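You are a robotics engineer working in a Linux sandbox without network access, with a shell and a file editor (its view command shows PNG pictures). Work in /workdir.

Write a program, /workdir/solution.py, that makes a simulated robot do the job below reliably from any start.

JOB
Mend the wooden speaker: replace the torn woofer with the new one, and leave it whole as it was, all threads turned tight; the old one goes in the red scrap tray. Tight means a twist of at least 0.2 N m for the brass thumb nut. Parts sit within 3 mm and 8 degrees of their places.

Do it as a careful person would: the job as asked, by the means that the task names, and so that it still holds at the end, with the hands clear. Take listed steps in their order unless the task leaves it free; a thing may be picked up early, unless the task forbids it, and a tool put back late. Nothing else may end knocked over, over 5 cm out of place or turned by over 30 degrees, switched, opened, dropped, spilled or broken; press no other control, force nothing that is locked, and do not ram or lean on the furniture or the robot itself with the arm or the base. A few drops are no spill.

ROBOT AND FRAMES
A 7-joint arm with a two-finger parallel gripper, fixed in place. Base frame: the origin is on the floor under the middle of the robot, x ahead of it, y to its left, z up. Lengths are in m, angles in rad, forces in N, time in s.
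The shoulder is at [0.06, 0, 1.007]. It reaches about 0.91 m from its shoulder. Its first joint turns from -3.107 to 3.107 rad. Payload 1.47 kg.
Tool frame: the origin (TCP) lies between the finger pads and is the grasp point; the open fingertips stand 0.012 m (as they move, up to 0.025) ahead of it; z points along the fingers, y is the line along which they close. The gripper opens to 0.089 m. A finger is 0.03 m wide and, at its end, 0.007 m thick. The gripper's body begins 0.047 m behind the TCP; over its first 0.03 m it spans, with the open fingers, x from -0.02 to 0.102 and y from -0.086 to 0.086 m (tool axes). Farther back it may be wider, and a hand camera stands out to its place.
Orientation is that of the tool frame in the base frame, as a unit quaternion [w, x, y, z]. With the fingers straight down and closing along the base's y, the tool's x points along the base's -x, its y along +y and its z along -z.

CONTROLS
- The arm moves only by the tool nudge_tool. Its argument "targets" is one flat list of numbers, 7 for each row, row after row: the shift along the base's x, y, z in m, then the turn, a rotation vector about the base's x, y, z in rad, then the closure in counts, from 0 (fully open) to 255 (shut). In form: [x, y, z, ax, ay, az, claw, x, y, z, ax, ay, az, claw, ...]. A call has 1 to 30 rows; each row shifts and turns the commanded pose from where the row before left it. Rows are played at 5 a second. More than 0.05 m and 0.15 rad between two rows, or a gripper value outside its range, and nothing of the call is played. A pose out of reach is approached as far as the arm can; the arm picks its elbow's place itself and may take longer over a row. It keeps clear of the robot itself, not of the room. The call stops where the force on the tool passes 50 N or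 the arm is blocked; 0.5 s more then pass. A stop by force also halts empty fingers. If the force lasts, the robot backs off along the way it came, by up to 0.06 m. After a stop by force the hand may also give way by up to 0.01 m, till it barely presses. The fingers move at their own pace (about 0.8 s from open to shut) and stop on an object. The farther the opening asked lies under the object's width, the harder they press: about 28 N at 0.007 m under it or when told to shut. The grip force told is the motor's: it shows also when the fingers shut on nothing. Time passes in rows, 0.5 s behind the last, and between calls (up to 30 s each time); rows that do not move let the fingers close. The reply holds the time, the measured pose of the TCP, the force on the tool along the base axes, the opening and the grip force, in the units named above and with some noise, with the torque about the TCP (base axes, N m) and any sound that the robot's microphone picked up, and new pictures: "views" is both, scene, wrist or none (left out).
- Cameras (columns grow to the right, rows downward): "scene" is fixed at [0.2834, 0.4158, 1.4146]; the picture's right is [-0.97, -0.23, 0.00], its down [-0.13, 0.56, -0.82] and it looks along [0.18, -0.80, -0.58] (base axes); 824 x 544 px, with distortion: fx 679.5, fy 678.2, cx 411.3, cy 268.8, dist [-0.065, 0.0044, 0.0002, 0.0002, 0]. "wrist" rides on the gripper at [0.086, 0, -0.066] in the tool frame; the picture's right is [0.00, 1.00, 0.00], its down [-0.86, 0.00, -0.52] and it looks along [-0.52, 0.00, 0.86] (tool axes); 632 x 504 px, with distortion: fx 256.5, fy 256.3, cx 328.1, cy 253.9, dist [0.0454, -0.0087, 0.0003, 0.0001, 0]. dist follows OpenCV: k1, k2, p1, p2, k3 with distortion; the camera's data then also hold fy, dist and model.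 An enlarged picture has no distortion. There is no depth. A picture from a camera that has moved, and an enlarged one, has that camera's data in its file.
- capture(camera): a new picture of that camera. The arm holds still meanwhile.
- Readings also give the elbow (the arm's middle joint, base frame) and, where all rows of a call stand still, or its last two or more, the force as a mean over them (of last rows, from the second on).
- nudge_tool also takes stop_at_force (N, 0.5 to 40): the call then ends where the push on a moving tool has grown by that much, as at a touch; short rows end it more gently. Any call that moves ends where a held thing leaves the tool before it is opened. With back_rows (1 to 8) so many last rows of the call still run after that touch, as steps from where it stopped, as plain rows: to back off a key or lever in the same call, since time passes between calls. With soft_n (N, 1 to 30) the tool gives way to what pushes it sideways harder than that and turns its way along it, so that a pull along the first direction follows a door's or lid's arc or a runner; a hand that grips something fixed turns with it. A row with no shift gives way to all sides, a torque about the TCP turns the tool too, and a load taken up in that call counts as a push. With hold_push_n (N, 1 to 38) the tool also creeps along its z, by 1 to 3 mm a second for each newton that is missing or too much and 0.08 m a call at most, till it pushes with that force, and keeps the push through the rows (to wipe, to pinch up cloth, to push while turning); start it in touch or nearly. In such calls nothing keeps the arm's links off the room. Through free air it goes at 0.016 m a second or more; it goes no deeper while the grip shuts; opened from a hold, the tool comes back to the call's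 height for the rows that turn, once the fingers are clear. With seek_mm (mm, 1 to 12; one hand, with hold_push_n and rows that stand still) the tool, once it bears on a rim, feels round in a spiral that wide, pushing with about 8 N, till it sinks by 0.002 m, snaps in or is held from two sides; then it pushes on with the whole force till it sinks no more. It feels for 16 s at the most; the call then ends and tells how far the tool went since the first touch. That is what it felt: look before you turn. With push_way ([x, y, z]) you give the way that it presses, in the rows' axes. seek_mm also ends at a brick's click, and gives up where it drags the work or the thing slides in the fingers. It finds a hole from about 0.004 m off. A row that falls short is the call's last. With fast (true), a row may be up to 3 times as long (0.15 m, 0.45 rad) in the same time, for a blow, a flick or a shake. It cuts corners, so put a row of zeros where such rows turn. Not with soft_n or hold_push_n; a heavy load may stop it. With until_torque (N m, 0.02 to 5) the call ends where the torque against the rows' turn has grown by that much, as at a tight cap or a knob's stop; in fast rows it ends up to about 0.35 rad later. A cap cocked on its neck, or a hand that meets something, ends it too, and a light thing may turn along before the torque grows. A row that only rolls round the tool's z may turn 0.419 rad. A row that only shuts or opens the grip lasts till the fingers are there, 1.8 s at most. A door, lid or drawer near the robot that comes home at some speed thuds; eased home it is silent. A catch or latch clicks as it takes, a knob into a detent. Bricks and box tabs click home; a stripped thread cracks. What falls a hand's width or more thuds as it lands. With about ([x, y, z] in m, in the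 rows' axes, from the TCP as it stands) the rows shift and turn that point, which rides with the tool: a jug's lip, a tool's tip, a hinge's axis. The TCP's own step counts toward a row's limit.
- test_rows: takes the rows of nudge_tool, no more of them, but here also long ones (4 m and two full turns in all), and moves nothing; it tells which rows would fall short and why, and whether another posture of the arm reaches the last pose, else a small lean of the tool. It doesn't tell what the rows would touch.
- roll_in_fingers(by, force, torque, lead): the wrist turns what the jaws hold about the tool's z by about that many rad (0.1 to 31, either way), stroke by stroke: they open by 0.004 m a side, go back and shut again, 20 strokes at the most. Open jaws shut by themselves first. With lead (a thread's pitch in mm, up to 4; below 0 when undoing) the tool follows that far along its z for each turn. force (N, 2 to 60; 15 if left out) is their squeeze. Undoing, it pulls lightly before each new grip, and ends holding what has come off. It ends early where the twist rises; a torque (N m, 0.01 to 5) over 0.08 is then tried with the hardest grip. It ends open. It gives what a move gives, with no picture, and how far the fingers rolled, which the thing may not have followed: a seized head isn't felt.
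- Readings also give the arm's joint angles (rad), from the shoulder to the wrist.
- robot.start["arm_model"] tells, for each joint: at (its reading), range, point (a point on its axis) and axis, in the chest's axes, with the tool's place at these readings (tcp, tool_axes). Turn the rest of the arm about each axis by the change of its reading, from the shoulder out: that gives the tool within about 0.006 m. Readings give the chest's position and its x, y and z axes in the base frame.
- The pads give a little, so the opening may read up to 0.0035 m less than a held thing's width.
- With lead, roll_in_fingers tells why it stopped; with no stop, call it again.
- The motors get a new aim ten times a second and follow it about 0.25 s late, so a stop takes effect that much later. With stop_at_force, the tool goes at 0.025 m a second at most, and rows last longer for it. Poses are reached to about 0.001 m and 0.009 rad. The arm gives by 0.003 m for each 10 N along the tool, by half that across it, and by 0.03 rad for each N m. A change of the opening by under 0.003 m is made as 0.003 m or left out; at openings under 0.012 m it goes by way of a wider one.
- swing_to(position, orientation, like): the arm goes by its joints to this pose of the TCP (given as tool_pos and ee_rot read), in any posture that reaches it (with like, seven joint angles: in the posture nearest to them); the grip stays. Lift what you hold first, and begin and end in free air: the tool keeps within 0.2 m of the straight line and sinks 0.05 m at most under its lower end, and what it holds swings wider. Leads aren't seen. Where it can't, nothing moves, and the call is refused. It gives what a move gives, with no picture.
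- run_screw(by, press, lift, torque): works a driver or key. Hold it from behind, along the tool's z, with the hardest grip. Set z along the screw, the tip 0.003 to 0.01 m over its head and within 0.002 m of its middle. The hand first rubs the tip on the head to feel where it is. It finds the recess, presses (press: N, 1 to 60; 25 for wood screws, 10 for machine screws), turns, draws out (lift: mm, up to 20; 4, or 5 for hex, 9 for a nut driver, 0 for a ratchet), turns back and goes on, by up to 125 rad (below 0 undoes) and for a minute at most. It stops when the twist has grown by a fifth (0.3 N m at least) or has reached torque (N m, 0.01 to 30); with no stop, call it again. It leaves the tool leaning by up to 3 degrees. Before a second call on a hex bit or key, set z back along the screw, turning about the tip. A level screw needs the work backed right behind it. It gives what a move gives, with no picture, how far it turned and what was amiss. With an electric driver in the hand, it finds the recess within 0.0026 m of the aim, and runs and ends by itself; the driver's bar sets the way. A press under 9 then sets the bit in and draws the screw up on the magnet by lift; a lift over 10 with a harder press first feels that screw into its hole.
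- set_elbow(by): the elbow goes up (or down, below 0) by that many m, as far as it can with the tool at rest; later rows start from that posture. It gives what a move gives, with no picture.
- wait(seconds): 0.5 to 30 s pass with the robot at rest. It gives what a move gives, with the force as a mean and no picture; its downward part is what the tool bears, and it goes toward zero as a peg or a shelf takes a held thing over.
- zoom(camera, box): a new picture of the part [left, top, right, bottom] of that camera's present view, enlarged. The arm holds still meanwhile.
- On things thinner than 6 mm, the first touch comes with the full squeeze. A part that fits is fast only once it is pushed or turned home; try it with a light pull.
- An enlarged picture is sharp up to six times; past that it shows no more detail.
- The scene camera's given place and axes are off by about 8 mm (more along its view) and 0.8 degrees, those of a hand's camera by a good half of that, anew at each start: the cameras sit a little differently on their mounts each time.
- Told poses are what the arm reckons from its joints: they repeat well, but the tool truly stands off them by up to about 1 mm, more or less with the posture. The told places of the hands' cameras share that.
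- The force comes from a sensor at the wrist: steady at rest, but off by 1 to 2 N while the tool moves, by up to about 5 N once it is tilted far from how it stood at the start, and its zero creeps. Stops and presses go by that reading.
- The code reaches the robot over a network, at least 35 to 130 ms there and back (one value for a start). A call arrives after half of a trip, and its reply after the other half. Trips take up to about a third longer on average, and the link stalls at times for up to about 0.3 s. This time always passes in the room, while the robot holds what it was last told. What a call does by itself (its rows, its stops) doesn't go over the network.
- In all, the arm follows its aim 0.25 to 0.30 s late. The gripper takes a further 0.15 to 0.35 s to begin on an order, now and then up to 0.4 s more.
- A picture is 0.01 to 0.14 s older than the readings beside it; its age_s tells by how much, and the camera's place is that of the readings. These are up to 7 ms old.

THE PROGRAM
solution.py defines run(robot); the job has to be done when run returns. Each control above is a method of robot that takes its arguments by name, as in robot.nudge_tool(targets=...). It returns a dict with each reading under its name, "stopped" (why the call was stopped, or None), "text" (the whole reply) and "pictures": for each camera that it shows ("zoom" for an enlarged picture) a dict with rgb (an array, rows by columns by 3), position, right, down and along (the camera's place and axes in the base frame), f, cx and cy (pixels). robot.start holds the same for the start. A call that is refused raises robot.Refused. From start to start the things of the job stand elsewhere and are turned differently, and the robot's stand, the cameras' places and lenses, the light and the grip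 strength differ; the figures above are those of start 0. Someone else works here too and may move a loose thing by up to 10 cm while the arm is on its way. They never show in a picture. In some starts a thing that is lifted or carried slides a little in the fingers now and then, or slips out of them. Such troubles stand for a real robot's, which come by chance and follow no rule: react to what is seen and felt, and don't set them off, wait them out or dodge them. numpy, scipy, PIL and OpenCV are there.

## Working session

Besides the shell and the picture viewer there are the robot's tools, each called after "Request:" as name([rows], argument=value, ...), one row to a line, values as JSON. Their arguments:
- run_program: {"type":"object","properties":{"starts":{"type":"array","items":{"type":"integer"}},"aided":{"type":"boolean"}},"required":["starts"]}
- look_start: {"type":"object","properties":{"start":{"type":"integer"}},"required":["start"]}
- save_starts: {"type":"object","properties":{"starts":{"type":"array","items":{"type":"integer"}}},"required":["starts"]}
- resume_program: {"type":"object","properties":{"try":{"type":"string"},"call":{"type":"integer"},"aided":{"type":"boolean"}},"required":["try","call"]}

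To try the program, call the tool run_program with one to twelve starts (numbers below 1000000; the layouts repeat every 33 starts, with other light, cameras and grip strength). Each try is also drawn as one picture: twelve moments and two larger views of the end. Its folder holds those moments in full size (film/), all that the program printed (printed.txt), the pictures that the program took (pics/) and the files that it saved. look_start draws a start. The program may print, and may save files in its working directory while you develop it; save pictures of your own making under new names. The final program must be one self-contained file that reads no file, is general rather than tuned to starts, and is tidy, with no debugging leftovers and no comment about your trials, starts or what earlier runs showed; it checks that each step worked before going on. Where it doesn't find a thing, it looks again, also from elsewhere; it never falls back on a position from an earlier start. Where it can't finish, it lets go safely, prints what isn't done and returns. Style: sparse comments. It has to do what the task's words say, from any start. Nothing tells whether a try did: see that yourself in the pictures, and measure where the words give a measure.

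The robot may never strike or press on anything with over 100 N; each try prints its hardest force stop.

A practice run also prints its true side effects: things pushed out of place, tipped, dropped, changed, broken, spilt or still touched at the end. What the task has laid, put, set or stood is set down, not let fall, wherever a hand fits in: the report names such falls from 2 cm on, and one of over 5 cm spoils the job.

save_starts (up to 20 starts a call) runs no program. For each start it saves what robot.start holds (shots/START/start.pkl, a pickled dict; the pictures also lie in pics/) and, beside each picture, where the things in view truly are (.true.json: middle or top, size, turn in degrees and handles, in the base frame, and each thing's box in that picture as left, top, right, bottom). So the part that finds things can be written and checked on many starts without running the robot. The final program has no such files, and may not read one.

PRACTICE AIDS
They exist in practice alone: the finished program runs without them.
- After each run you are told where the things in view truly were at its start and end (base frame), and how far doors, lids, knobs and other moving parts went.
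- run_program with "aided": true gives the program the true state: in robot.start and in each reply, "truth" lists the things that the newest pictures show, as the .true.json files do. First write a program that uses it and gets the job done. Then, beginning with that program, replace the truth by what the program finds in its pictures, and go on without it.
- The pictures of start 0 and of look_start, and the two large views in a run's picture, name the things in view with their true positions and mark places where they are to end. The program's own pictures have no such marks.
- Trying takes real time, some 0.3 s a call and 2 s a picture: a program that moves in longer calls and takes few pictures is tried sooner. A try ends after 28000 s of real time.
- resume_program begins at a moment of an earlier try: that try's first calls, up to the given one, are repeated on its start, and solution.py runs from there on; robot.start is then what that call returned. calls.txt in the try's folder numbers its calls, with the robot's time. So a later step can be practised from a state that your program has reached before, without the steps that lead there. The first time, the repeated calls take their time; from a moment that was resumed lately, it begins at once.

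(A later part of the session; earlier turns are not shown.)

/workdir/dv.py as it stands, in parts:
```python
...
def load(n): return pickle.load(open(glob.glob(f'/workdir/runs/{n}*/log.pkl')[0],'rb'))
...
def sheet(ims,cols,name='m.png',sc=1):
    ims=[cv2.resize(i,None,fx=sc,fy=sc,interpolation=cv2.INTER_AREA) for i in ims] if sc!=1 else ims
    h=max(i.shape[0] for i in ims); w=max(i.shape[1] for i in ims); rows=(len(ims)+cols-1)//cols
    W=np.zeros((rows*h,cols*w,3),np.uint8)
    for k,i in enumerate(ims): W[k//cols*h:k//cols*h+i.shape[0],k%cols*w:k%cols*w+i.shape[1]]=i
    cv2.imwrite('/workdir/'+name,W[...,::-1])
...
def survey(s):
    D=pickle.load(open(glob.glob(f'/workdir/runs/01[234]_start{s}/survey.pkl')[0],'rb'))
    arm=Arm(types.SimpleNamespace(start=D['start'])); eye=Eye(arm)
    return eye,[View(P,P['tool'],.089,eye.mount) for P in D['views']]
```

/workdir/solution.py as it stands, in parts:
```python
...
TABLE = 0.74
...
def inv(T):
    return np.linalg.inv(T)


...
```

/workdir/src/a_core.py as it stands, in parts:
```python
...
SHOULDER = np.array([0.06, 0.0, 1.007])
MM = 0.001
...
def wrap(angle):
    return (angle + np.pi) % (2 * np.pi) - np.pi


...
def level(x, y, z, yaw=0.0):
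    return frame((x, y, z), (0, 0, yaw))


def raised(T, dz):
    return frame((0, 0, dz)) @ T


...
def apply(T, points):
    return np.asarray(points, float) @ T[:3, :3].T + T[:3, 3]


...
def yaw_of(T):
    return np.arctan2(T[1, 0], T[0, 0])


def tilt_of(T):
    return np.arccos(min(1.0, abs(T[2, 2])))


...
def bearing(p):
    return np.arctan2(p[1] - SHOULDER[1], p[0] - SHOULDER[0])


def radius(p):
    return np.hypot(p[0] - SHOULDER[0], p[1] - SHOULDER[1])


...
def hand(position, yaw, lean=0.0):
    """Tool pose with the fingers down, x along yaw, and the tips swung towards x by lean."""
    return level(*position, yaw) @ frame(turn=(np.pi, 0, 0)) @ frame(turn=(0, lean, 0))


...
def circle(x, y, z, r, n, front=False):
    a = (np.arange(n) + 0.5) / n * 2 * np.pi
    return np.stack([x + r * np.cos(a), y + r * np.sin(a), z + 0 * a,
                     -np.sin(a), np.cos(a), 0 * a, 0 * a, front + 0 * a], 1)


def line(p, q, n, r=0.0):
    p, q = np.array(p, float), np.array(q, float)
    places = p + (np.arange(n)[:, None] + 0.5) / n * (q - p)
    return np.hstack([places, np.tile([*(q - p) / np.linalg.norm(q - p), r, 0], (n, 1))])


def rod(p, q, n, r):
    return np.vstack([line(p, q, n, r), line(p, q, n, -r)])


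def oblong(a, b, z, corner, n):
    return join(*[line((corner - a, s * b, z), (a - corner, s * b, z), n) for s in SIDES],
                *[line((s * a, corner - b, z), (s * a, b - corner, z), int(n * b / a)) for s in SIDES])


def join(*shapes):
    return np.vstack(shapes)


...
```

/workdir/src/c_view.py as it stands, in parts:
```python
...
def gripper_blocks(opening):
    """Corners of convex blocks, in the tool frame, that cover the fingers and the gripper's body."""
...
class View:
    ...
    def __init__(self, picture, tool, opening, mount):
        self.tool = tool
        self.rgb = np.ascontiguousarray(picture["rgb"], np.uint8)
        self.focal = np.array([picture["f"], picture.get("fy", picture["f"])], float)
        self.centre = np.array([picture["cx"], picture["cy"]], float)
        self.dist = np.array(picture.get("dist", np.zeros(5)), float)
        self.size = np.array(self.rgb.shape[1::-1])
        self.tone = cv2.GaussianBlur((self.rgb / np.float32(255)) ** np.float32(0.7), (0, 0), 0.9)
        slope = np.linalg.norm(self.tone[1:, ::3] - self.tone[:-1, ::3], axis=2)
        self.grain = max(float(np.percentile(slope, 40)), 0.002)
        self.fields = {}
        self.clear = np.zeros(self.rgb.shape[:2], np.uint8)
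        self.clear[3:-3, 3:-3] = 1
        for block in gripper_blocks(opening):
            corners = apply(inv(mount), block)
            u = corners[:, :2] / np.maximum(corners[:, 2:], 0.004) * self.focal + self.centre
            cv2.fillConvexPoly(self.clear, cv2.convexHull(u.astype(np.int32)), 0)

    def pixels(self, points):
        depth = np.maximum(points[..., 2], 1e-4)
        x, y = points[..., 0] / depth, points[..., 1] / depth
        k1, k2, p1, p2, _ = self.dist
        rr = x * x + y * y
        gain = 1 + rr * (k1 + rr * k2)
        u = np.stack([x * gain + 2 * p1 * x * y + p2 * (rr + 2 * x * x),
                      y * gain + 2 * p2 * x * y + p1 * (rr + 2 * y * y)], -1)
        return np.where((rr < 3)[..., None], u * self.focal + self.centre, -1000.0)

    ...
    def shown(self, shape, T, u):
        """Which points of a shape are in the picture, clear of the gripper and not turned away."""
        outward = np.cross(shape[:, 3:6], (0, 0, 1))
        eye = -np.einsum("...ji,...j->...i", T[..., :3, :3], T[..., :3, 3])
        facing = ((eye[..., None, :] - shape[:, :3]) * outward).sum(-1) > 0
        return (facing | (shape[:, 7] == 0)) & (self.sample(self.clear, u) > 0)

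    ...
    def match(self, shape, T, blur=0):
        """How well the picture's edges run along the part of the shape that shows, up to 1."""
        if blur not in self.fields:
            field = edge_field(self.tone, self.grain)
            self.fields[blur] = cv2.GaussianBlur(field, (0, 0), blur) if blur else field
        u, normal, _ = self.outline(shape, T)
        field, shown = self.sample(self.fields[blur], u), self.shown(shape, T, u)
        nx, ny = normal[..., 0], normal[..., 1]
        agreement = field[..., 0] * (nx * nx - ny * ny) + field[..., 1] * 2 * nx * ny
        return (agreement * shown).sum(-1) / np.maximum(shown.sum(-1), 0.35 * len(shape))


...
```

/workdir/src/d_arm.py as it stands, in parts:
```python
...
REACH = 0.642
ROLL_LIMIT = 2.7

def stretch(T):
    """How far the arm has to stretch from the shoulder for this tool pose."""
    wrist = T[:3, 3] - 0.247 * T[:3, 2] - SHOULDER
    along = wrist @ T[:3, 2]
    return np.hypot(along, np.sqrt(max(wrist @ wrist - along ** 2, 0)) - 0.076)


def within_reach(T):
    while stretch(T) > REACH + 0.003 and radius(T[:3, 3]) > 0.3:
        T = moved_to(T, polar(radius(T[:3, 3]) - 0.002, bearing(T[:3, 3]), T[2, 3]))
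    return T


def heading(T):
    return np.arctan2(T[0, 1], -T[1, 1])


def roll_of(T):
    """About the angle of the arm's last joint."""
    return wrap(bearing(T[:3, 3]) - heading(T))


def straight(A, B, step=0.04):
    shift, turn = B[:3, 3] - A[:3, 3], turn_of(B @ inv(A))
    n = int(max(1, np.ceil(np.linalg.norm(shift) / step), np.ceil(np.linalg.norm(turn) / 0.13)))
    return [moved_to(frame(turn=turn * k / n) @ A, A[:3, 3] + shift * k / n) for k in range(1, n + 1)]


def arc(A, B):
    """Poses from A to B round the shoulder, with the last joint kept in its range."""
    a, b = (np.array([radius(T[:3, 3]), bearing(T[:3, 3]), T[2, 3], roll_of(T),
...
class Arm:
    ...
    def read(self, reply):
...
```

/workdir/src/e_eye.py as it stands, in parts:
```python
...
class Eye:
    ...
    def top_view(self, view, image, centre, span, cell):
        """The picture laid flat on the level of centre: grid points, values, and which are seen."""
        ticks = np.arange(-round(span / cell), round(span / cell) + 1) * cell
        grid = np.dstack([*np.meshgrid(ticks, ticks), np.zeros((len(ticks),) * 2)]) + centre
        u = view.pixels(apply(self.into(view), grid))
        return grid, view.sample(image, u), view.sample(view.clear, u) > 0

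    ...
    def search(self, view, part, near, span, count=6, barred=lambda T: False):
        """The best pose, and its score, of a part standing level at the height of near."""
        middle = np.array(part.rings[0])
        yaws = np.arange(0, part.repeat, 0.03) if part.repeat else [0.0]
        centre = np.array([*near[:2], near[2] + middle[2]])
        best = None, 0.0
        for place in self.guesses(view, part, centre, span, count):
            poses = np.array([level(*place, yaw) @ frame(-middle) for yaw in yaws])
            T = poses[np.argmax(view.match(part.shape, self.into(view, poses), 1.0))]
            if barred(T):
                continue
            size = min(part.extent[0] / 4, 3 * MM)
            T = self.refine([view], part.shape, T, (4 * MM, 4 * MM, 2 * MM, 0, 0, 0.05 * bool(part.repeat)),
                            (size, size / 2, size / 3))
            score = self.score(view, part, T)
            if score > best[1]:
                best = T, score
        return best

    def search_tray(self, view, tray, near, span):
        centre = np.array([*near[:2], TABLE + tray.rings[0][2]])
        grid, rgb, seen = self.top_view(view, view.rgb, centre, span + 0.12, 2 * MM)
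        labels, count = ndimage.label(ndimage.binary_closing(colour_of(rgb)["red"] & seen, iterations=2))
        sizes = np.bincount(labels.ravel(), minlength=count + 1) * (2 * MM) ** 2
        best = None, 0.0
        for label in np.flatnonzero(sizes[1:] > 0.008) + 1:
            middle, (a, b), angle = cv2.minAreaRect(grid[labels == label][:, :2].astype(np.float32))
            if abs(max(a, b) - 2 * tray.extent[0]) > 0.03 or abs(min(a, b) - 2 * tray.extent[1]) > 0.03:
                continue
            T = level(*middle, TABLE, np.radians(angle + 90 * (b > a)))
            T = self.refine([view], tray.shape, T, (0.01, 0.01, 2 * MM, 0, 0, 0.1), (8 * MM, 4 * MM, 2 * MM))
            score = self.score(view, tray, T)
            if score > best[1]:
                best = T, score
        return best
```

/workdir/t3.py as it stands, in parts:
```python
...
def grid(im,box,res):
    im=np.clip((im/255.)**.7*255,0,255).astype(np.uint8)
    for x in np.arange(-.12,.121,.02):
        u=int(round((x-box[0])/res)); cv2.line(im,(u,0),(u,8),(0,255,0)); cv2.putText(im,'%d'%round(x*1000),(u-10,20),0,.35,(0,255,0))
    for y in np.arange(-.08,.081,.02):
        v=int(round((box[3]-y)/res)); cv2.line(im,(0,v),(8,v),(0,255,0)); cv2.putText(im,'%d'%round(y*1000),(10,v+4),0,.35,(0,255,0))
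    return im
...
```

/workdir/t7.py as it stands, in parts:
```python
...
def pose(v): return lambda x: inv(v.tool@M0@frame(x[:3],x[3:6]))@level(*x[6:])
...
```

View /workdir/m.png

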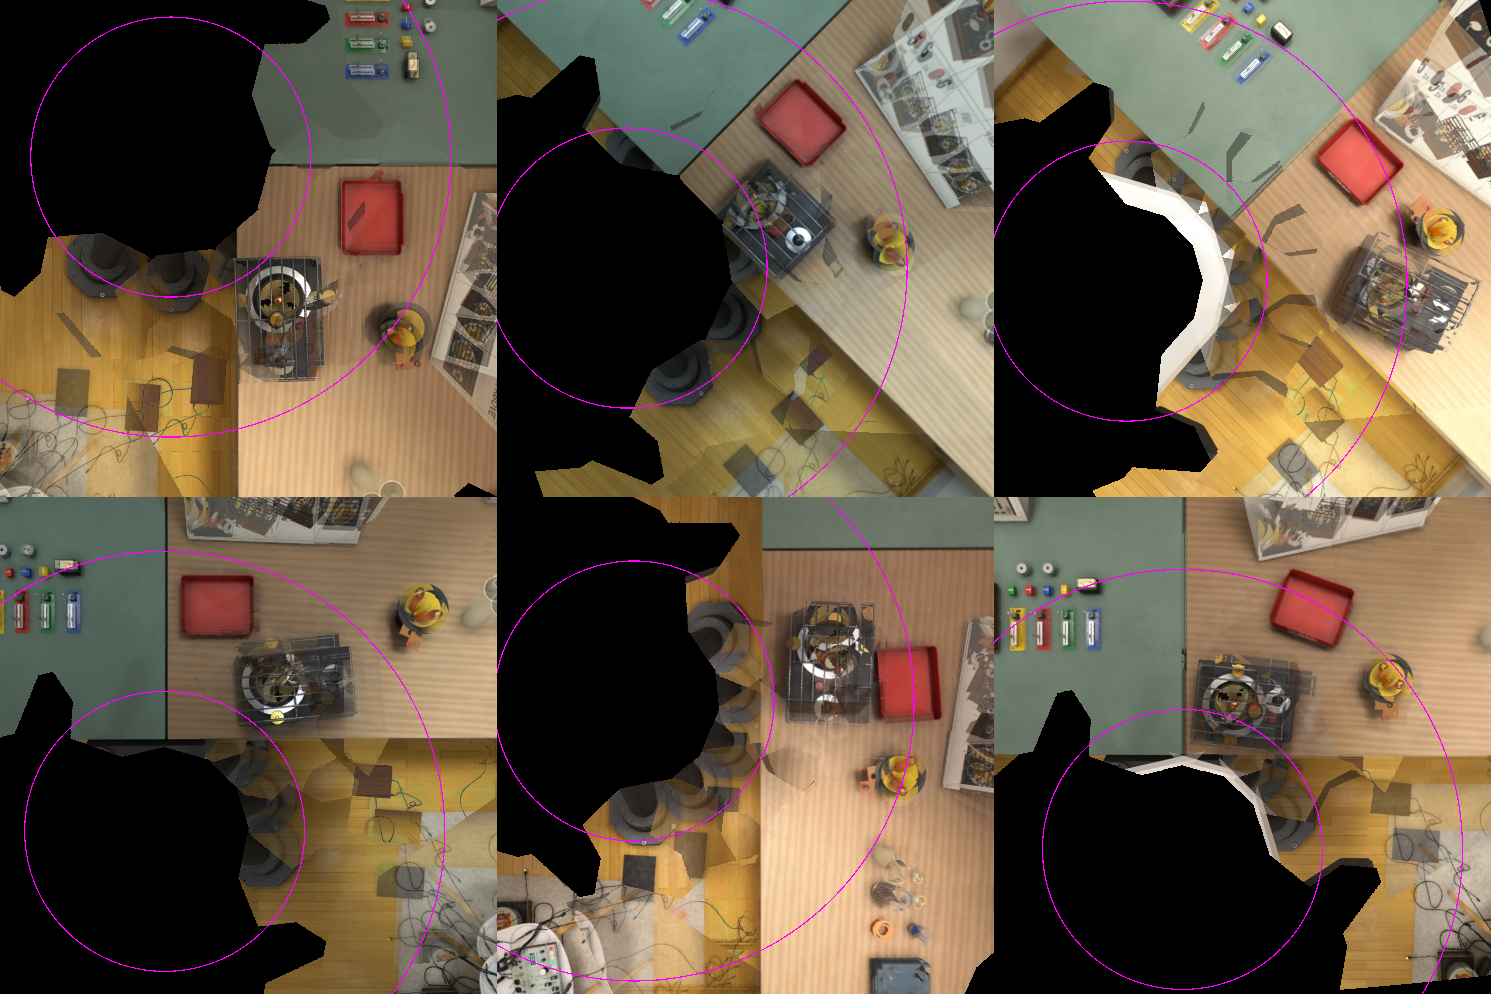

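```bash
cd /workdir && python - <<'E'
s=open('src/c_view.py').read()
old=s[s.index("        self.clear = np.zeros"):s.index("    def pixels")]
new='''        self.opening = opening
        self.mask(mount)

    def mask(self, mount):
        self.clear = np.zeros(self.rgb.shape[:2], np.uint8)
        self.clear[3:-3, 3:-3] = 1
        for block in gripper_blocks(self.opening):
            corners = apply(inv(mount), block)
            u = corners[:, :2] / np.maximum(corners[:, 2:], 0.004) * self.focal + self.centre
            cv2.fillConvexPoly(self.clear, cv2.convexHull(u.astype(np.int32)), 0)

'''
s=s.replace(old,new)
s=s.replace("np.maximum(shown.sum(-1), 0.35 * len(shape))","(0.75 * shown.sum(-1) + 0.25 * len(shape))")
open('src/c_view.py','w').write(s)
E
cat > t12.py <<'E'
from dv import *
F=pickle.load(open('found.pkl','rb'))
ims=[]
for s in range(33):
    eye,V=survey(s); c=np.array([.06,0,TABLE]); cab=F[s]['speaker cabinet']; tray=F[s]['scrap tray']
    A=[]
    for v in V:
        g,rgb,seen=eye.top_view(v,cv2.GaussianBlur(v.rgb,(0,0),1.5),c,.85,.005)
        L=np.log(rgb+4.); ch=np.dstack([L[...,0]-L[...,1],L[...,1]-L[...,2],L[...,1]]); A.append(np.where(seen[...,None],ch,np.nan))
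    A=np.array(A); q=abs(apply(inv(tray),g)[...,:2]); d=np.maximum(q[...,0]-.088,q[...,1]-.07); near=(d>.015)&(d<.05)
    ref=np.nanmedian(A[:,near].reshape(-1,3),0)
    D=(A-ref)[...,:2]; gr=D[...,0]<-.25
    print(s,ref,np.nanmedian(D[gr],0),np.nanpercentile(D[gr],[10,90],axis=0).T.ravel(),np.nanpercentile(D[:,near].reshape(-1,2),[15,85],axis=0).T.ravel())
    if s%4==0:
        X=D.reshape(-1,2); X=X[np.isfinite(X[:,0])]; H=np.histogram2d(X[:,1],X[:,0],200,[[-.6,1.],[-.8,.8]])[0]
        ims.append(np.dstack([np.clip(np.log1p(H)*40,0,255).astype(np.uint8)[::-1]]*3))
sheet(ims,5,sc=1.5)
E
python t12.py 2>/dev/null | awk 'NR%2==1'
```

```text
0 [0.2513 0.2877 4.6821] [-0.3589 -0.1405] [-0.3744 -0.3423 -0.1511 -0.1301] [-0.0179  0.0197 -0.0253  0.0198]
2 [0.226  0.29   4.8903] [-0.3099 -0.1213] [-0.328  -0.2933 -0.1348 -0.1104] [-0.1531  0.0215 -0.0959  0.0272]
4 [0.1044 0.1915 4.8203] [-0.3513 -0.1145] [-0.3647 -0.335  -0.1242 -0.0993] [-0.0333  0.0154 -0.0401  0.0194]
6 [0.2673 0.2642 4.7185] [-0.345  -0.1319] [-0.3606 -0.3296 -0.1444 -0.1204] [-0.1426  0.0268 -0.1766  0.0264]
8 [0.1844 0.1787 5.0239] [-0.3051 -0.1192] [-0.3172 -0.2928 -0.1256 -0.1111] [-0.0311  0.0181 -0.0389  0.0191]
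10 [0.1899 0.2657 4.8598] [-0.3324 -0.1354] [-0.3454 -0.3186 -0.1479 -0.1246] [-0.119   0.03   -0.0663  0.0266]
12 [0.2637 0.2907 4.7274] [-0.3399 -0.1303] [-0.3542 -0.3228 -0.1396 -0.1211] [-0.1824  0.0262 -0.2057  0.037 ]
14 [0.1796 0.1515 4.7536] [-0.3539 -0.1325] [-0.3688 -0.3376 -0.1431 -0.1215] [-0.0469  0.0203 -0.0545  0.024 ]
16 [0.2124 0.2661 5.118 ] [-0.3144 -0.1358] [-0.3318 -0.3015 -0.1455 -0.1202] [-0.0162  0.0152 -0.0269  0.0195]
18 [0.1835 0.2329 5.0173] [-0.317 -0.139] [-0.3353 -0.2997 -0.1513 -0.1268] [-0.0174  0.0124 -0.0262  0.0194]
20 [0.1683 0.1777 4.9053] [-0.3398 -0.1285] [-0.3522 -0.3274 -0.1365 -0.121 ] [-0.1324  0.0191 -0.0665  0.0201]
22 [0.1775 0.2288 4.585 ] [-0.3513 -0.1315] [-0.3655 -0.3365 -0.141  -0.1214] [-0.1353  0.0185 -0.0556  0.0225]
24 [0.2534 0.2336 4.7185] [-0.3321 -0.1169] [-0.3479 -0.313  -0.2901 -0.1044] [-0.182   0.046  -0.2177  0.0408]
26 [0.1697 0.2091 5.0106] [-0.317  -0.1226] [-0.3342 -0.3032 -0.1345 -0.1053] [-0.1201  0.015  -0.0814  0.0182]
28 [0.1423 0.2231 4.9628] [-0.3338 -0.131 ] [-0.3518 -0.3133 -0.1413 -0.1214] [-0.0192  0.0141 -0.0346  0.0212]
30 [0.2279 0.2705 4.852 ] [-0.3392 -0.137 ] [-0.3509 -0.3272 -0.1454 -0.1295] [-0.0203  0.0168 -0.0307  0.0197]
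32 [0.1836 0.2065 4.7707] [-0.3344 -0.1324] [-0.3506 -0.3171 -0.1448 -0.1211] [-0.1668  0.0225 -0.1213  0.0299]
```

View /workdir/m.png

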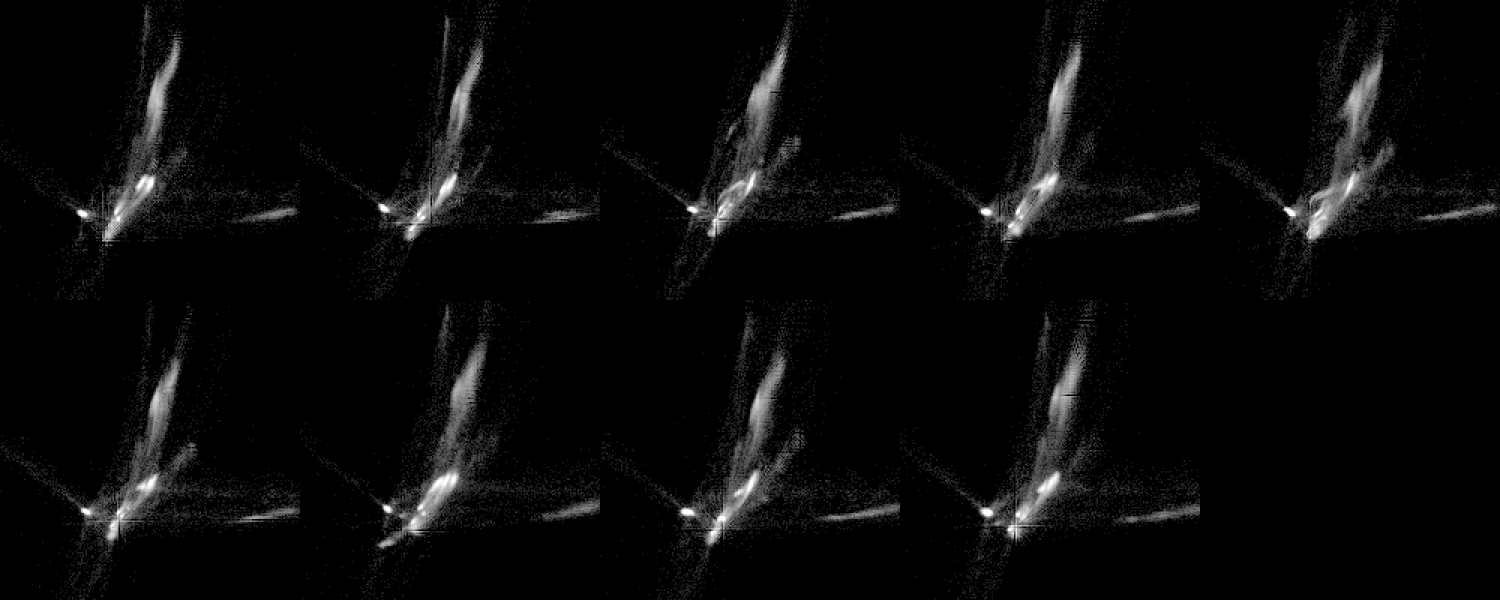

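```bash
cd /workdir && python - <<'E'
s=open('src/d_arm.py').read()
old=s[s.index("def stretch"):s.index("def within_reach")]
new='''def stretch(T):
    """How far the arm has to stretch from the shoulder for this tool pose."""
    wrist = T[..., :3, 3] - 0.247 * T[..., :3, 2] - SHOULDER
    along = (wrist * T[..., :3, 2]).sum(-1)
    return np.hypot(along, np.sqrt(np.maximum((wrist ** 2).sum(-1) - along ** 2, 0)) - 0.076)


'''
s=s.replace(old,new)
old=s[s.index("def heading"):s.index("def straight")]
new='''def heading(T):
    return np.arctan2(T[..., 0, 1], -T[..., 1, 1])


def roll_of(T):
    """About the angle of the arm's last joint."""
    return wrap(bearing(T[..., :3, 3]) - heading(T))


def workable(T, lift):
    """Whether the hand can stand at T and go straight up from there."""
    lean = np.hypot(T[..., 0, 2], T[..., 1, 2])
    return ((np.maximum(stretch(T), stretch(raised(T, lift))) < REACH) & (abs(roll_of(T)) < ROLL_LIMIT)
            & (radius(T[..., :3, 3]) > 0.3 + 0.3 * lean))


'''
s=s.replace(old,new)
open('src/d_arm.py','w').write(s)
s=open('src/a_core.py').read()
s=s.replace("np.arctan2(p[1] - SHOULDER[1], p[0] - SHOULDER[0])","np.arctan2(p[..., 1] - SHOULDER[1], p[..., 0] - SHOULDER[0])")
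s=s.replace("np.hypot(p[0] - SHOULDER[0], p[1] - SHOULDER[1])","np.hypot(p[..., 0] - SHOULDER[0], p[..., 1] - SHOULDER[1])")
open('src/a_core.py','w').write(s)
E
cat > src/b_parts.py <<'E'


# ---------------------------------------------------------------- the speaker's parts
# Each part's frame lies at the middle of its foot; the cabinet's x points to the tweeter.

BORE = -0.036
STUD = 0.069
POST = (0.042, 0.018)
TWEETER = (0.086, 0, 0.084)
PITCH = 1 * MM


@dataclass(eq=False)
class Part:
    name: str
    shape: np.ndarray
    rings: tuple                # centre and radii of the circles that it is first found by
    repeat: float               # the turn after which it looks the same, 0 if it is round
    size: tuple                 # half length, half width and height
    grip: tuple = (0, 0, 0)     # where the TCP goes
    yaws: tuple = (0, np.pi)    # the ways the hand may face on it, best first
    width: float = 0.0
    opening: float = 0.0
    seat: np.ndarray = None     # its place in the cabinet
    mesh: float = 0.0           # how far over its seat it meets its posts, studs or sockets
    push: float = 0.0           # the force that takes it home
    colour: str = ""
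    pose: np.ndarray = None     # where it was last seen
    spot: np.ndarray = None     # where it is laid aside

    def alike(self, T):
        """The poses in which it looks as it does at T."""
        return [T @ level(0, 0, 0, yaw) for yaw in np.arange(0, 6.28, self.repeat or np.pi / 12)]

    def grips(self):
        """Tool poses in the part's frame; the hand leans only as far as it has to."""
        for size in np.arange(0, 1.1 if self.name.endswith("woofer") else 0.45, 0.05):
            for lean in {size, -size}:
                corner = 0.025 * (np.cos(lean) - 1) + 0.014 * abs(np.sin(lean))
                for yaw in self.yaws:
                    yield level(*self.grip, yaw) @ hand((-0.014 * np.sin(lean), 0, corner), 0, lean)


def cabinet_part():
    shape = join(circle(*TWEETER, 0.026, 48), circle(*TWEETER, 0.0123, 20), oblong(0.12, 0.085, 0.081, 0.02, 16))
    return Part("cabinet", shape, (TWEETER, (0.026, 0.0123)), 2 * np.pi, (0.12, 0.085, 0.113))


def tray_part():
    shape = join(oblong(0.0875, 0.07, 0.03, 0.018, 14), oblong(0.0845, 0.067, 0.03, 0.018, 14))
    return Part("scrap tray", shape, ((0, 0, 0.02), ()), np.pi, (0.088, 0.07, 0.074))


def guard_part():
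    wires = [rod((-0.1, y, 0.0415), (0.1, y, 0.0415), 14, 0.0012) for y in np.linspace(-0.05, 0.05, 6)]
    bars = [join(rod((-0.1, s * 0.072, 0.0412), (0.1, s * 0.072, 0.0412), 18, 0.0023),
                 rod((s * 0.107, -0.064, 0.0412), (s * 0.107, 0.064, 0.0412), 18, 0.0023),
                 rod((0, s * 0.02, 0.0407), (0, s * 0.066, 0.0407), 6, 0.0019)) for s in SIDES]
    legs = [rod((a * 0.107, b * 0.072, 0.016), (a * 0.107, b * 0.072, 0.032), 3, 0.0025)
            for a in SIDES for b in SIDES]
    return Part("wire guard", join(*wires, *bars, *legs, circle(0, 0, 0.057, 0.011, 36)),
                ((0, 0, 0.057), (0.011,)), np.pi, (0.112, 0.077, 0.057), grip=(0, 0, 0.069),
                width=0.0296, opening=0.046, seat=level(0, 0, 0.083), mesh=0.009, push=26)


def cap_part(colour, side):
    shape = join(circle(0, 0, 0.0194, 0.0073, 24), circle(0, 0, 0, 0.008, 24, front=True),
                 rod((0, 0, 0.002), (0, 0, 0.017), 6, 0.008))
    return Part(colour + " cap", shape, ((0, 0, 0.0194), (0.0075,)), 0, (0.008, 0.008, 0.02),
                grip=(0.004, 0, 0.031), width=0.016, opening=0.028, seat=level(POST[0], side * POST[1], 0.086),
                mesh=0.012, push=20, colour=colour)


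def nut_part(side):
    shape = join(circle(0, 0, 0.014, 0.0124, 40), circle(0, 0, 0.014, 0.0033, 14))
    return Part("thumb nut", shape, ((0, 0, 0.014), (0.0124, 0.0033)), 0, (0.013, 0.013, 0.014),
                grip=(0, 0, 0.0275), width=0.0255, opening=0.038, seat=level(BORE, side * STUD, 0.098),
                mesh=0.015, push=4, colour="brass")


def ring_part():
    outer = circle(0, 0, 0.012, 0.0636, 90)
    ears = [join(circle(0, s * STUD, 0.012, 0.0036, 12), line((-0.01, s * 0.08, 0.012), (0.01, s * 0.08, 0.012), 8),
                 *[line((x, s * 0.065, 0.012), (x, s * 0.078, 0.012), 7) for x in (-0.012, 0.012)]) for s in SIDES]
    return Part("clamp ring", join(outer[abs(outer[:, 0]) > 0.014], circle(0, 0, 0.012, 0.0497, 70), *ears),
                ((0, 0, 0.012), (0.0636, 0.0497)), np.pi, (0.064, 0.08, 0.012), grip=(-0.0555, 0, 0.0275),
                yaws=(np.pi / 2, -np.pi / 2), width=0.016, opening=0.028, seat=level(BORE, 0, 0.086),
                mesh=0.027, push=5)


def woofer_part(name):
    tab = [join(circle(0.078, s * POST[1], 0.054, 0.0072, 16), circle(0.078, s * POST[1], 0.054, 0.0036, 10),
                line((0.056, s * 0.027, 0.054), (0.087, s * 0.027, 0.054), 10)) for s in SIDES]
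    shape = join(circle(0, 0, 0.0523, 0.04, 70), circle(0, 0, 0.054, 0.056, 70), *tab,
                 line((0.089, -0.025, 0.054), (0.089, 0.025, 0.054), 14))
    return Part(name, shape, ((0, 0, 0.053), (0.04, 0.056)), 2 * np.pi, (0.089, 0.056, 0.069), grip=(0, 0, 0.071),
                yaws=tuple(sorted(np.arange(-12, 12) * np.pi / 12, key=abs)), width=0.022, opening=0.04,
                seat=level(BORE, 0, 0.032), mesh=0.05, push=6)
E
sed -i 's/part\.extent/part.size/g; s/tray\.extent/tray.size/g' src/e_eye.py
cat > src/f_bench.py <<'E'


# ---------------------------------------------------------------- room on the benches

CELL = 5 * MM
HAND_BODY = (-0.04, 0.13, 0.06)
GREEN_MAT = (-0.333, -0.13)


def covers(T, points, back, front, side):
    local = apply(inv(level(*T[:3, 3], yaw_of(T))), points)
    return (local[..., 0] > back) & (local[..., 0] < front) & (abs(local[..., 1]) < side)


def footprint(part, T, points, margin):
    return covers(T, points, -part.size[0] - margin, part.size[0] + margin, part.size[1] + margin)


class Bench:
    """A map of the bare bench top, told by its colour, and of how high the rest may stand."""

    def __init__(self, eye, views, tray, things):
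        hues = []
        for view in views:
            view.mask(eye.mount)
            self.grid, rgb, seen = eye.top_view(view, cv2.GaussianBlur(view.rgb, (0, 0), 1.2),
                                                np.array([*SHOULDER[:2], TABLE]), 0.95, CELL)
            hue = -np.diff(np.log(rgb + 4.0), axis=2)
            hues.append(np.where((seen & (rgb.max(2) < 246))[..., None], hue, np.inf))
        hues = np.array(hues)
        seen = np.isfinite(hues[..., 0])
        around = footprint(tray, tray.pose, self.grid, 0.05) & ~footprint(tray, tray.pose, self.grid, 0.015)
        wood = np.median(hues[seen & around], 0)
        votes = sum((np.linalg.norm(hues - hue, axis=3) < 0.07).sum(0) for hue in (wood, wood + GREEN_MAT))
        labels, _ = ndimage.label(ndimage.binary_opening(votes > 0.45 * seen.sum(0), iterations=2))
        self.bare = (labels > 0) & (np.bincount(labels.ravel())[labels] * CELL ** 2 > 0.008)

        cells = np.argwhere(self.bare)[:, ::-1]
        behind = np.zeros(self.bare.shape, np.uint8)
        if len(cells):
            cv2.fillConvexPoly(behind, cv2.convexHull(np.vstack([cells, 4 * cells - 3 * (len(behind) // 2)])), 1)
        lumps = ndimage.binary_opening((behind > 0) & ~self.bare & seen.any(0), iterations=2)
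        self.heights = 0.3 * lumps
        for thing in things:
            self.heights[footprint(thing, thing.pose, self.grid, 0.04)] = 0
        self.things = things

    def relief(self, without):
        heights = self.heights.copy()
        for thing in self.things:
            if thing is not without:
                here = footprint(thing, thing.pose, self.grid, 0.005)
                heights[here] = np.maximum(heights[here], thing.size[2])
        return heights

    def crowding(self, tool, part):
        """The area under the gripper's body on which something may stand too high."""
        return (covers(tool, self.grid, *HAND_BODY) & (self.relief(part) > tool[2, 3] + 0.043 - TABLE)).sum() * CELL ** 2

    def find_spot(self, part, grip, near, taken, margin):
        """A pose for a part on bare bench, with room for the hand; taken: other parts and their poses."""
        busy = ~self.bare
        for other, T in taken:
            busy |= footprint(other, T, self.grid, 0.012)
        high = self.relief(part) > grip[2, 3] + 0.043
        half, best = len(self.grid) // 2, (np.inf, None)
        patch = self.grid[half - 45:half + 46, half - 45:half + 46] - self.grid[half, half]
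        for yaw in np.arange(0, 2 * np.pi, np.pi / 18):
            T = level(0, 0, 0, yaw)
            base = footprint(part, T, patch, margin) | covers(T @ grip, patch, -0.018 - margin, 0.018 + margin,
                                                              part.opening / 2 + 0.012 + margin)
            blocked = sum(cv2.filter2D(np.float32(area), -1, np.float32(kernel))
                          for area, kernel in ((busy, base), (high, covers(T @ grip, patch, *HAND_BODY))))
            places = self.grid[blocked < 0.5]
            tools = np.tile(T @ grip, (len(places), 1, 1))
            tools[:, :3, 3] += places
            cost = np.linalg.norm(places[:, :2] - near[:2, 3], axis=1) + 0.03 * abs(roll_of(tools) - roll_of(near))
            cost[~workable(tools, 0.1)] = np.inf
            if len(cost) and cost.min() < best[0]:
                best = cost.min(), level(*places[np.argmin(cost)], yaw)
        return best[1]
E
cat > t13.py <<'E'
from dv import *
import sys
F=pickle.load(open('found.pkl','rb'))
ims=[]
for s in map(int,sys.argv[1:]):
    eye,V=survey(s); t0=time.time()
    cab,woof,tray=cabinet_part(),woofer_part('new woofer'),tray_part()
    cab.pose,woof.pose,tray.pose=F[s]['speaker cabinet'],F[s]['woofer'],F[s]['scrap tray']
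    B=Bench(eye,V,tray,[cab,woof,tray])
    parts=[guard_part(),ring_part(),woof,nut_part(1),nut_part(-1),cap_part('red',-1),cap_part('black',1)]
    for margin in (.02,.012,.006):
        taken=[(t,t.pose) for t in B.things]; got=[]
        for p in parts:
            src=p.pose if p is woof else cab.pose@p.seat
            G=next(G for G in p.grips() if workable(src@G,.03+(p is not woof)*p.mesh))
            if p is woof and tilt_of(G)<.01: continue
            sp=B.find_spot(p,G,cab.pose@p.seat@G,taken,margin)
            if sp is None: break
            taken.append((p,sp)); got.append((p,sp,G))
        else: break
    print(s,margin,len(got),[round(float(tilt_of(g[2])),2) for g in got],round(time.time()-t0,1))
    acc=[]
    for v in V:
        g,rgb,seen=eye.top_view(v,v.rgb,np.array([.06,0,TABLE]),.95,CELL); acc.append(np.where(seen[...,None],rgb,np.nan))
    im=np.nan_to_num(np.nanmedian(acc,0)).astype(np.uint8).copy()
    im[B.bare]=im[B.bare]//2+120; im[B.heights>0]//=2
    for p,sp,G in got:
        im[footprint(p,sp,B.grid,0)]=(0,0,255) if p is not woof else (255,0,255)
        m=covers(sp@G,B.grid,*HAND_BODY); im[m&~ndimage.binary_erosion(m)]=(255,0,0)
    c=(cab.pose[:2,3]+tray.pose[:2,3])/2*.8; i,j=int(190+c[1]/CELL),int(190+(c[0]-.06)/CELL); im=np.pad(im,((60,60),(60,60),(0,0)))
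    ims.append(im[i+60-105:i+60+105,j+60-105:j+60+105][::-1])
sheet([cv2.resize(i,None,fx=1.3,fy=1.3) for i in ims],7)
E
python t10.py | awk '{print $1,$11,$12,$13,$14,$15,$16,$17,$18}' | head -33 | paste - - - ; python t13.py $(seq 0 32) 2>&1 | grep -v -i "warn\|nanmed"
```

```text
0 3.6mm 0.2 sc 0.70 n2 bad 0.26 |	1 13.0mm 0.1 sc 0.68 n2 bad 0.29 |	2 1.3mm -0.5 sc 0.71 n2 bad 0.30 |
3 5.8mm 0.0 sc 0.65 n2 bad 0.30 |	4 6.6mm 0.4 sc 0.73 n3 bad 0.28 |	5 8.6mm 0.7 sc 0.74 n2 bad 0.27 |
6 7.4mm 0.6 sc 0.73 n2 bad 0.28 |	7 5.8mm 1.1 sc 0.70 n3 bad 0.26 |	8 2.8mm 0.1 sc 0.76 n2 bad 0.30 |
9 4.7mm 0.6 sc 0.69 n2 bad 0.24 |	10 3.3mm -0.2 sc 0.74 n2 bad 0.26 |	11 0.6mm 0.6 sc 0.77 n2 bad 0.28 |
12 9.2mm 0.7 sc 0.69 n3 bad 0.29 |	13 1.7mm -0.1 sc 0.76 n2 bad 0.24 |	14 2.2mm -0.7 sc 0.70 n3 bad 0.23 |
15 7.2mm -0.5 sc 0.77 n2 bad 0.26 |	16 17.1mm 1.4 sc 0.53 n3 bad 0.27 |	17 7.1mm -0.5 sc 0.66 n2 bad 0.26 |
18 6.8mm 1.1 sc 0.69 n2 bad 0.25 |	19 3.9mm -0.3 sc 0.68 n2 bad 0.25 |	20 7.9mm 0.5 sc 0.73 n2 bad 0.28 |
21 4.4mm 0.2 sc 0.71 n3 bad 0.28 |	22 3.7mm 0.7 sc 0.76 n3 bad 0.24 |	23 3.9mm 1.1 sc 0.70 n2 bad 0.23 |
24 3.1mm 0.5 sc 0.75 n3 bad 0.28 |	25 10.1mm -1.3 sc 0.73 n2 bad 0.28 |	26 5.8mm 0.7 sc 0.72 n2 bad 0.24 |
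27 6.5mm -0.1 sc 0.70 n2 bad 0.25 |	28 7.3mm -0.3 sc 0.74 n3 bad 0.22 |	29 3.1mm 0.3 sc 0.74 n3 bad 0.24 |
30 4.6mm 0.3 sc 0.74 n3 bad 0.27 |	31 5.9mm 72.2 sc 0.74 n3 bad 0.25 |	32 9.3mm -1.0 sc 0.73 n3 bad 0.24 |
0 0.02 6 [0.0, 0.0, 0.0, 0.0, 0.0, 0.0] 2.4
1 0.02 7 [0.0, 0.0, 0.45, 0.0, 0.0, 0.0, 0.0] 2.8
2 0.02 7 [0.0, 0.0, 0.25, 0.0, 0.0, 0.0, 0.0] 2.7
3 0.02 7 [0.0, 0.0, 0.3, 0.0, 0.0, 0.0, 0.0] 2.7
4 0.02 6 [0.0, 0.0, 0.0, 0.0, 0.0, 0.0] 2.4
5 0.02 7 [0.0, 0.0, 0.55, 0.0, 0.0, 0.0, 0.0] 2.8
6 0.02 7 [0.0, 0.0, 0.1, 0.0, 0.0, 0.0, 0.0] 2.8
7 0.02 7 [0.0, 0.0, 0.25, 0.0, 0.0, 0.0, 0.0] 2.9
8 0.02 7 [0.0, 0.0, 0.8, 0.0, 0.0, 0.0, 0.0] 2.9
9 0.02 7 [0.0, 0.0, 0.35, 0.0, 0.0, 0.0, 0.0] 2.8
10 0.02 7 [0.0, 0.0, 0.15, 0.0, 0.0, 0.0, 0.0] 2.8
11 0.02 7 [0.0, 0.0, 0.35, 0.0, 0.0, 0.0, 0.0] 2.8
12 0.02 7 [0.0, 0.0, 0.45, 0.0, 0.0, 0.0, 0.0] 2.7
13 0.02 7 [0.0, 0.0, 0.35, 0.0, 0.0, 0.0, 0.0] 2.9
14 0.02 7 [0.0, 0.0, 0.35, 0.0, 0.0, 0.0, 0.0] 2.8
15 0.02 7 [0.0, 0.0, 0.45, 0.0, 0.0, 0.0, 0.0] 2.8
16 0.02 7 [0.0, 0.0, 0.15, 0.0, 0.0, 0.0, 0.0] 2.7
17 0.02 7 [0.0, 0.0, 0.3, 0.0, 0.0, 0.0, 0.0] 2.7
18 0.02 7 [0.0, 0.0, 0.55, 0.0, 0.0, 0.1, 0.1] 2.9
19 0.02 7 [0.0, 0.0, 0.35, 0.0, 0.0, 0.0, 0.0] 2.8
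20 0.02 7 [0.0, 0.0, 0.6, 0.0, 0.0, 0.0, 0.0] 2.8
21 0.02 7 [0.0, 0.0, 0.15, 0.0, 0.0, 0.0, 0.0] 2.7
22 0.02 7 [0.0, 0.0, 0.4, 0.0, 0.0, 0.0, 0.0] 2.8
23 0.02 7 [0.0, 0.0, 0.7, 0.0, 0.0, 0.0, 0.0] 2.6
24 0.006 6 [0.0, 0.0, 0.0, 0.0, 0.0, 0.0] 3.6
25 0.02 7 [0.0, 0.0, 0.25, 0.0, 0.0, 0.0, 0.0] 2.7
26 0.02 7 [0.0, 0.0, 0.35, 0.0, 0.0, 0.0, 0.0] 2.6
27 0.02 7 [0.0, 0.0, 0.35, 0.0, 0.0, 0.0, 0.0] 2.6
28 0.02 7 [0.0, 0.0, 0.15, 0.0, 0.0, 0.0, 0.0] 2.7
29 0.02 7 [0.0, 0.0, 0.35, 0.0, 0.0, 0.0, 0.0] 2.9
30 0.02 6 [0.0, 0.0, 0.0, 0.0, 0.0, 0.0] 2.5
31 0.02 7 [0.0, 0.0, 0.45, 0.0, 0.0, 0.0, 0.0] 2.9
32 0.02 7 [0.0, 0.0, 0.25, 0.0, 0.0, 0.0, 0.0] 2.8
```

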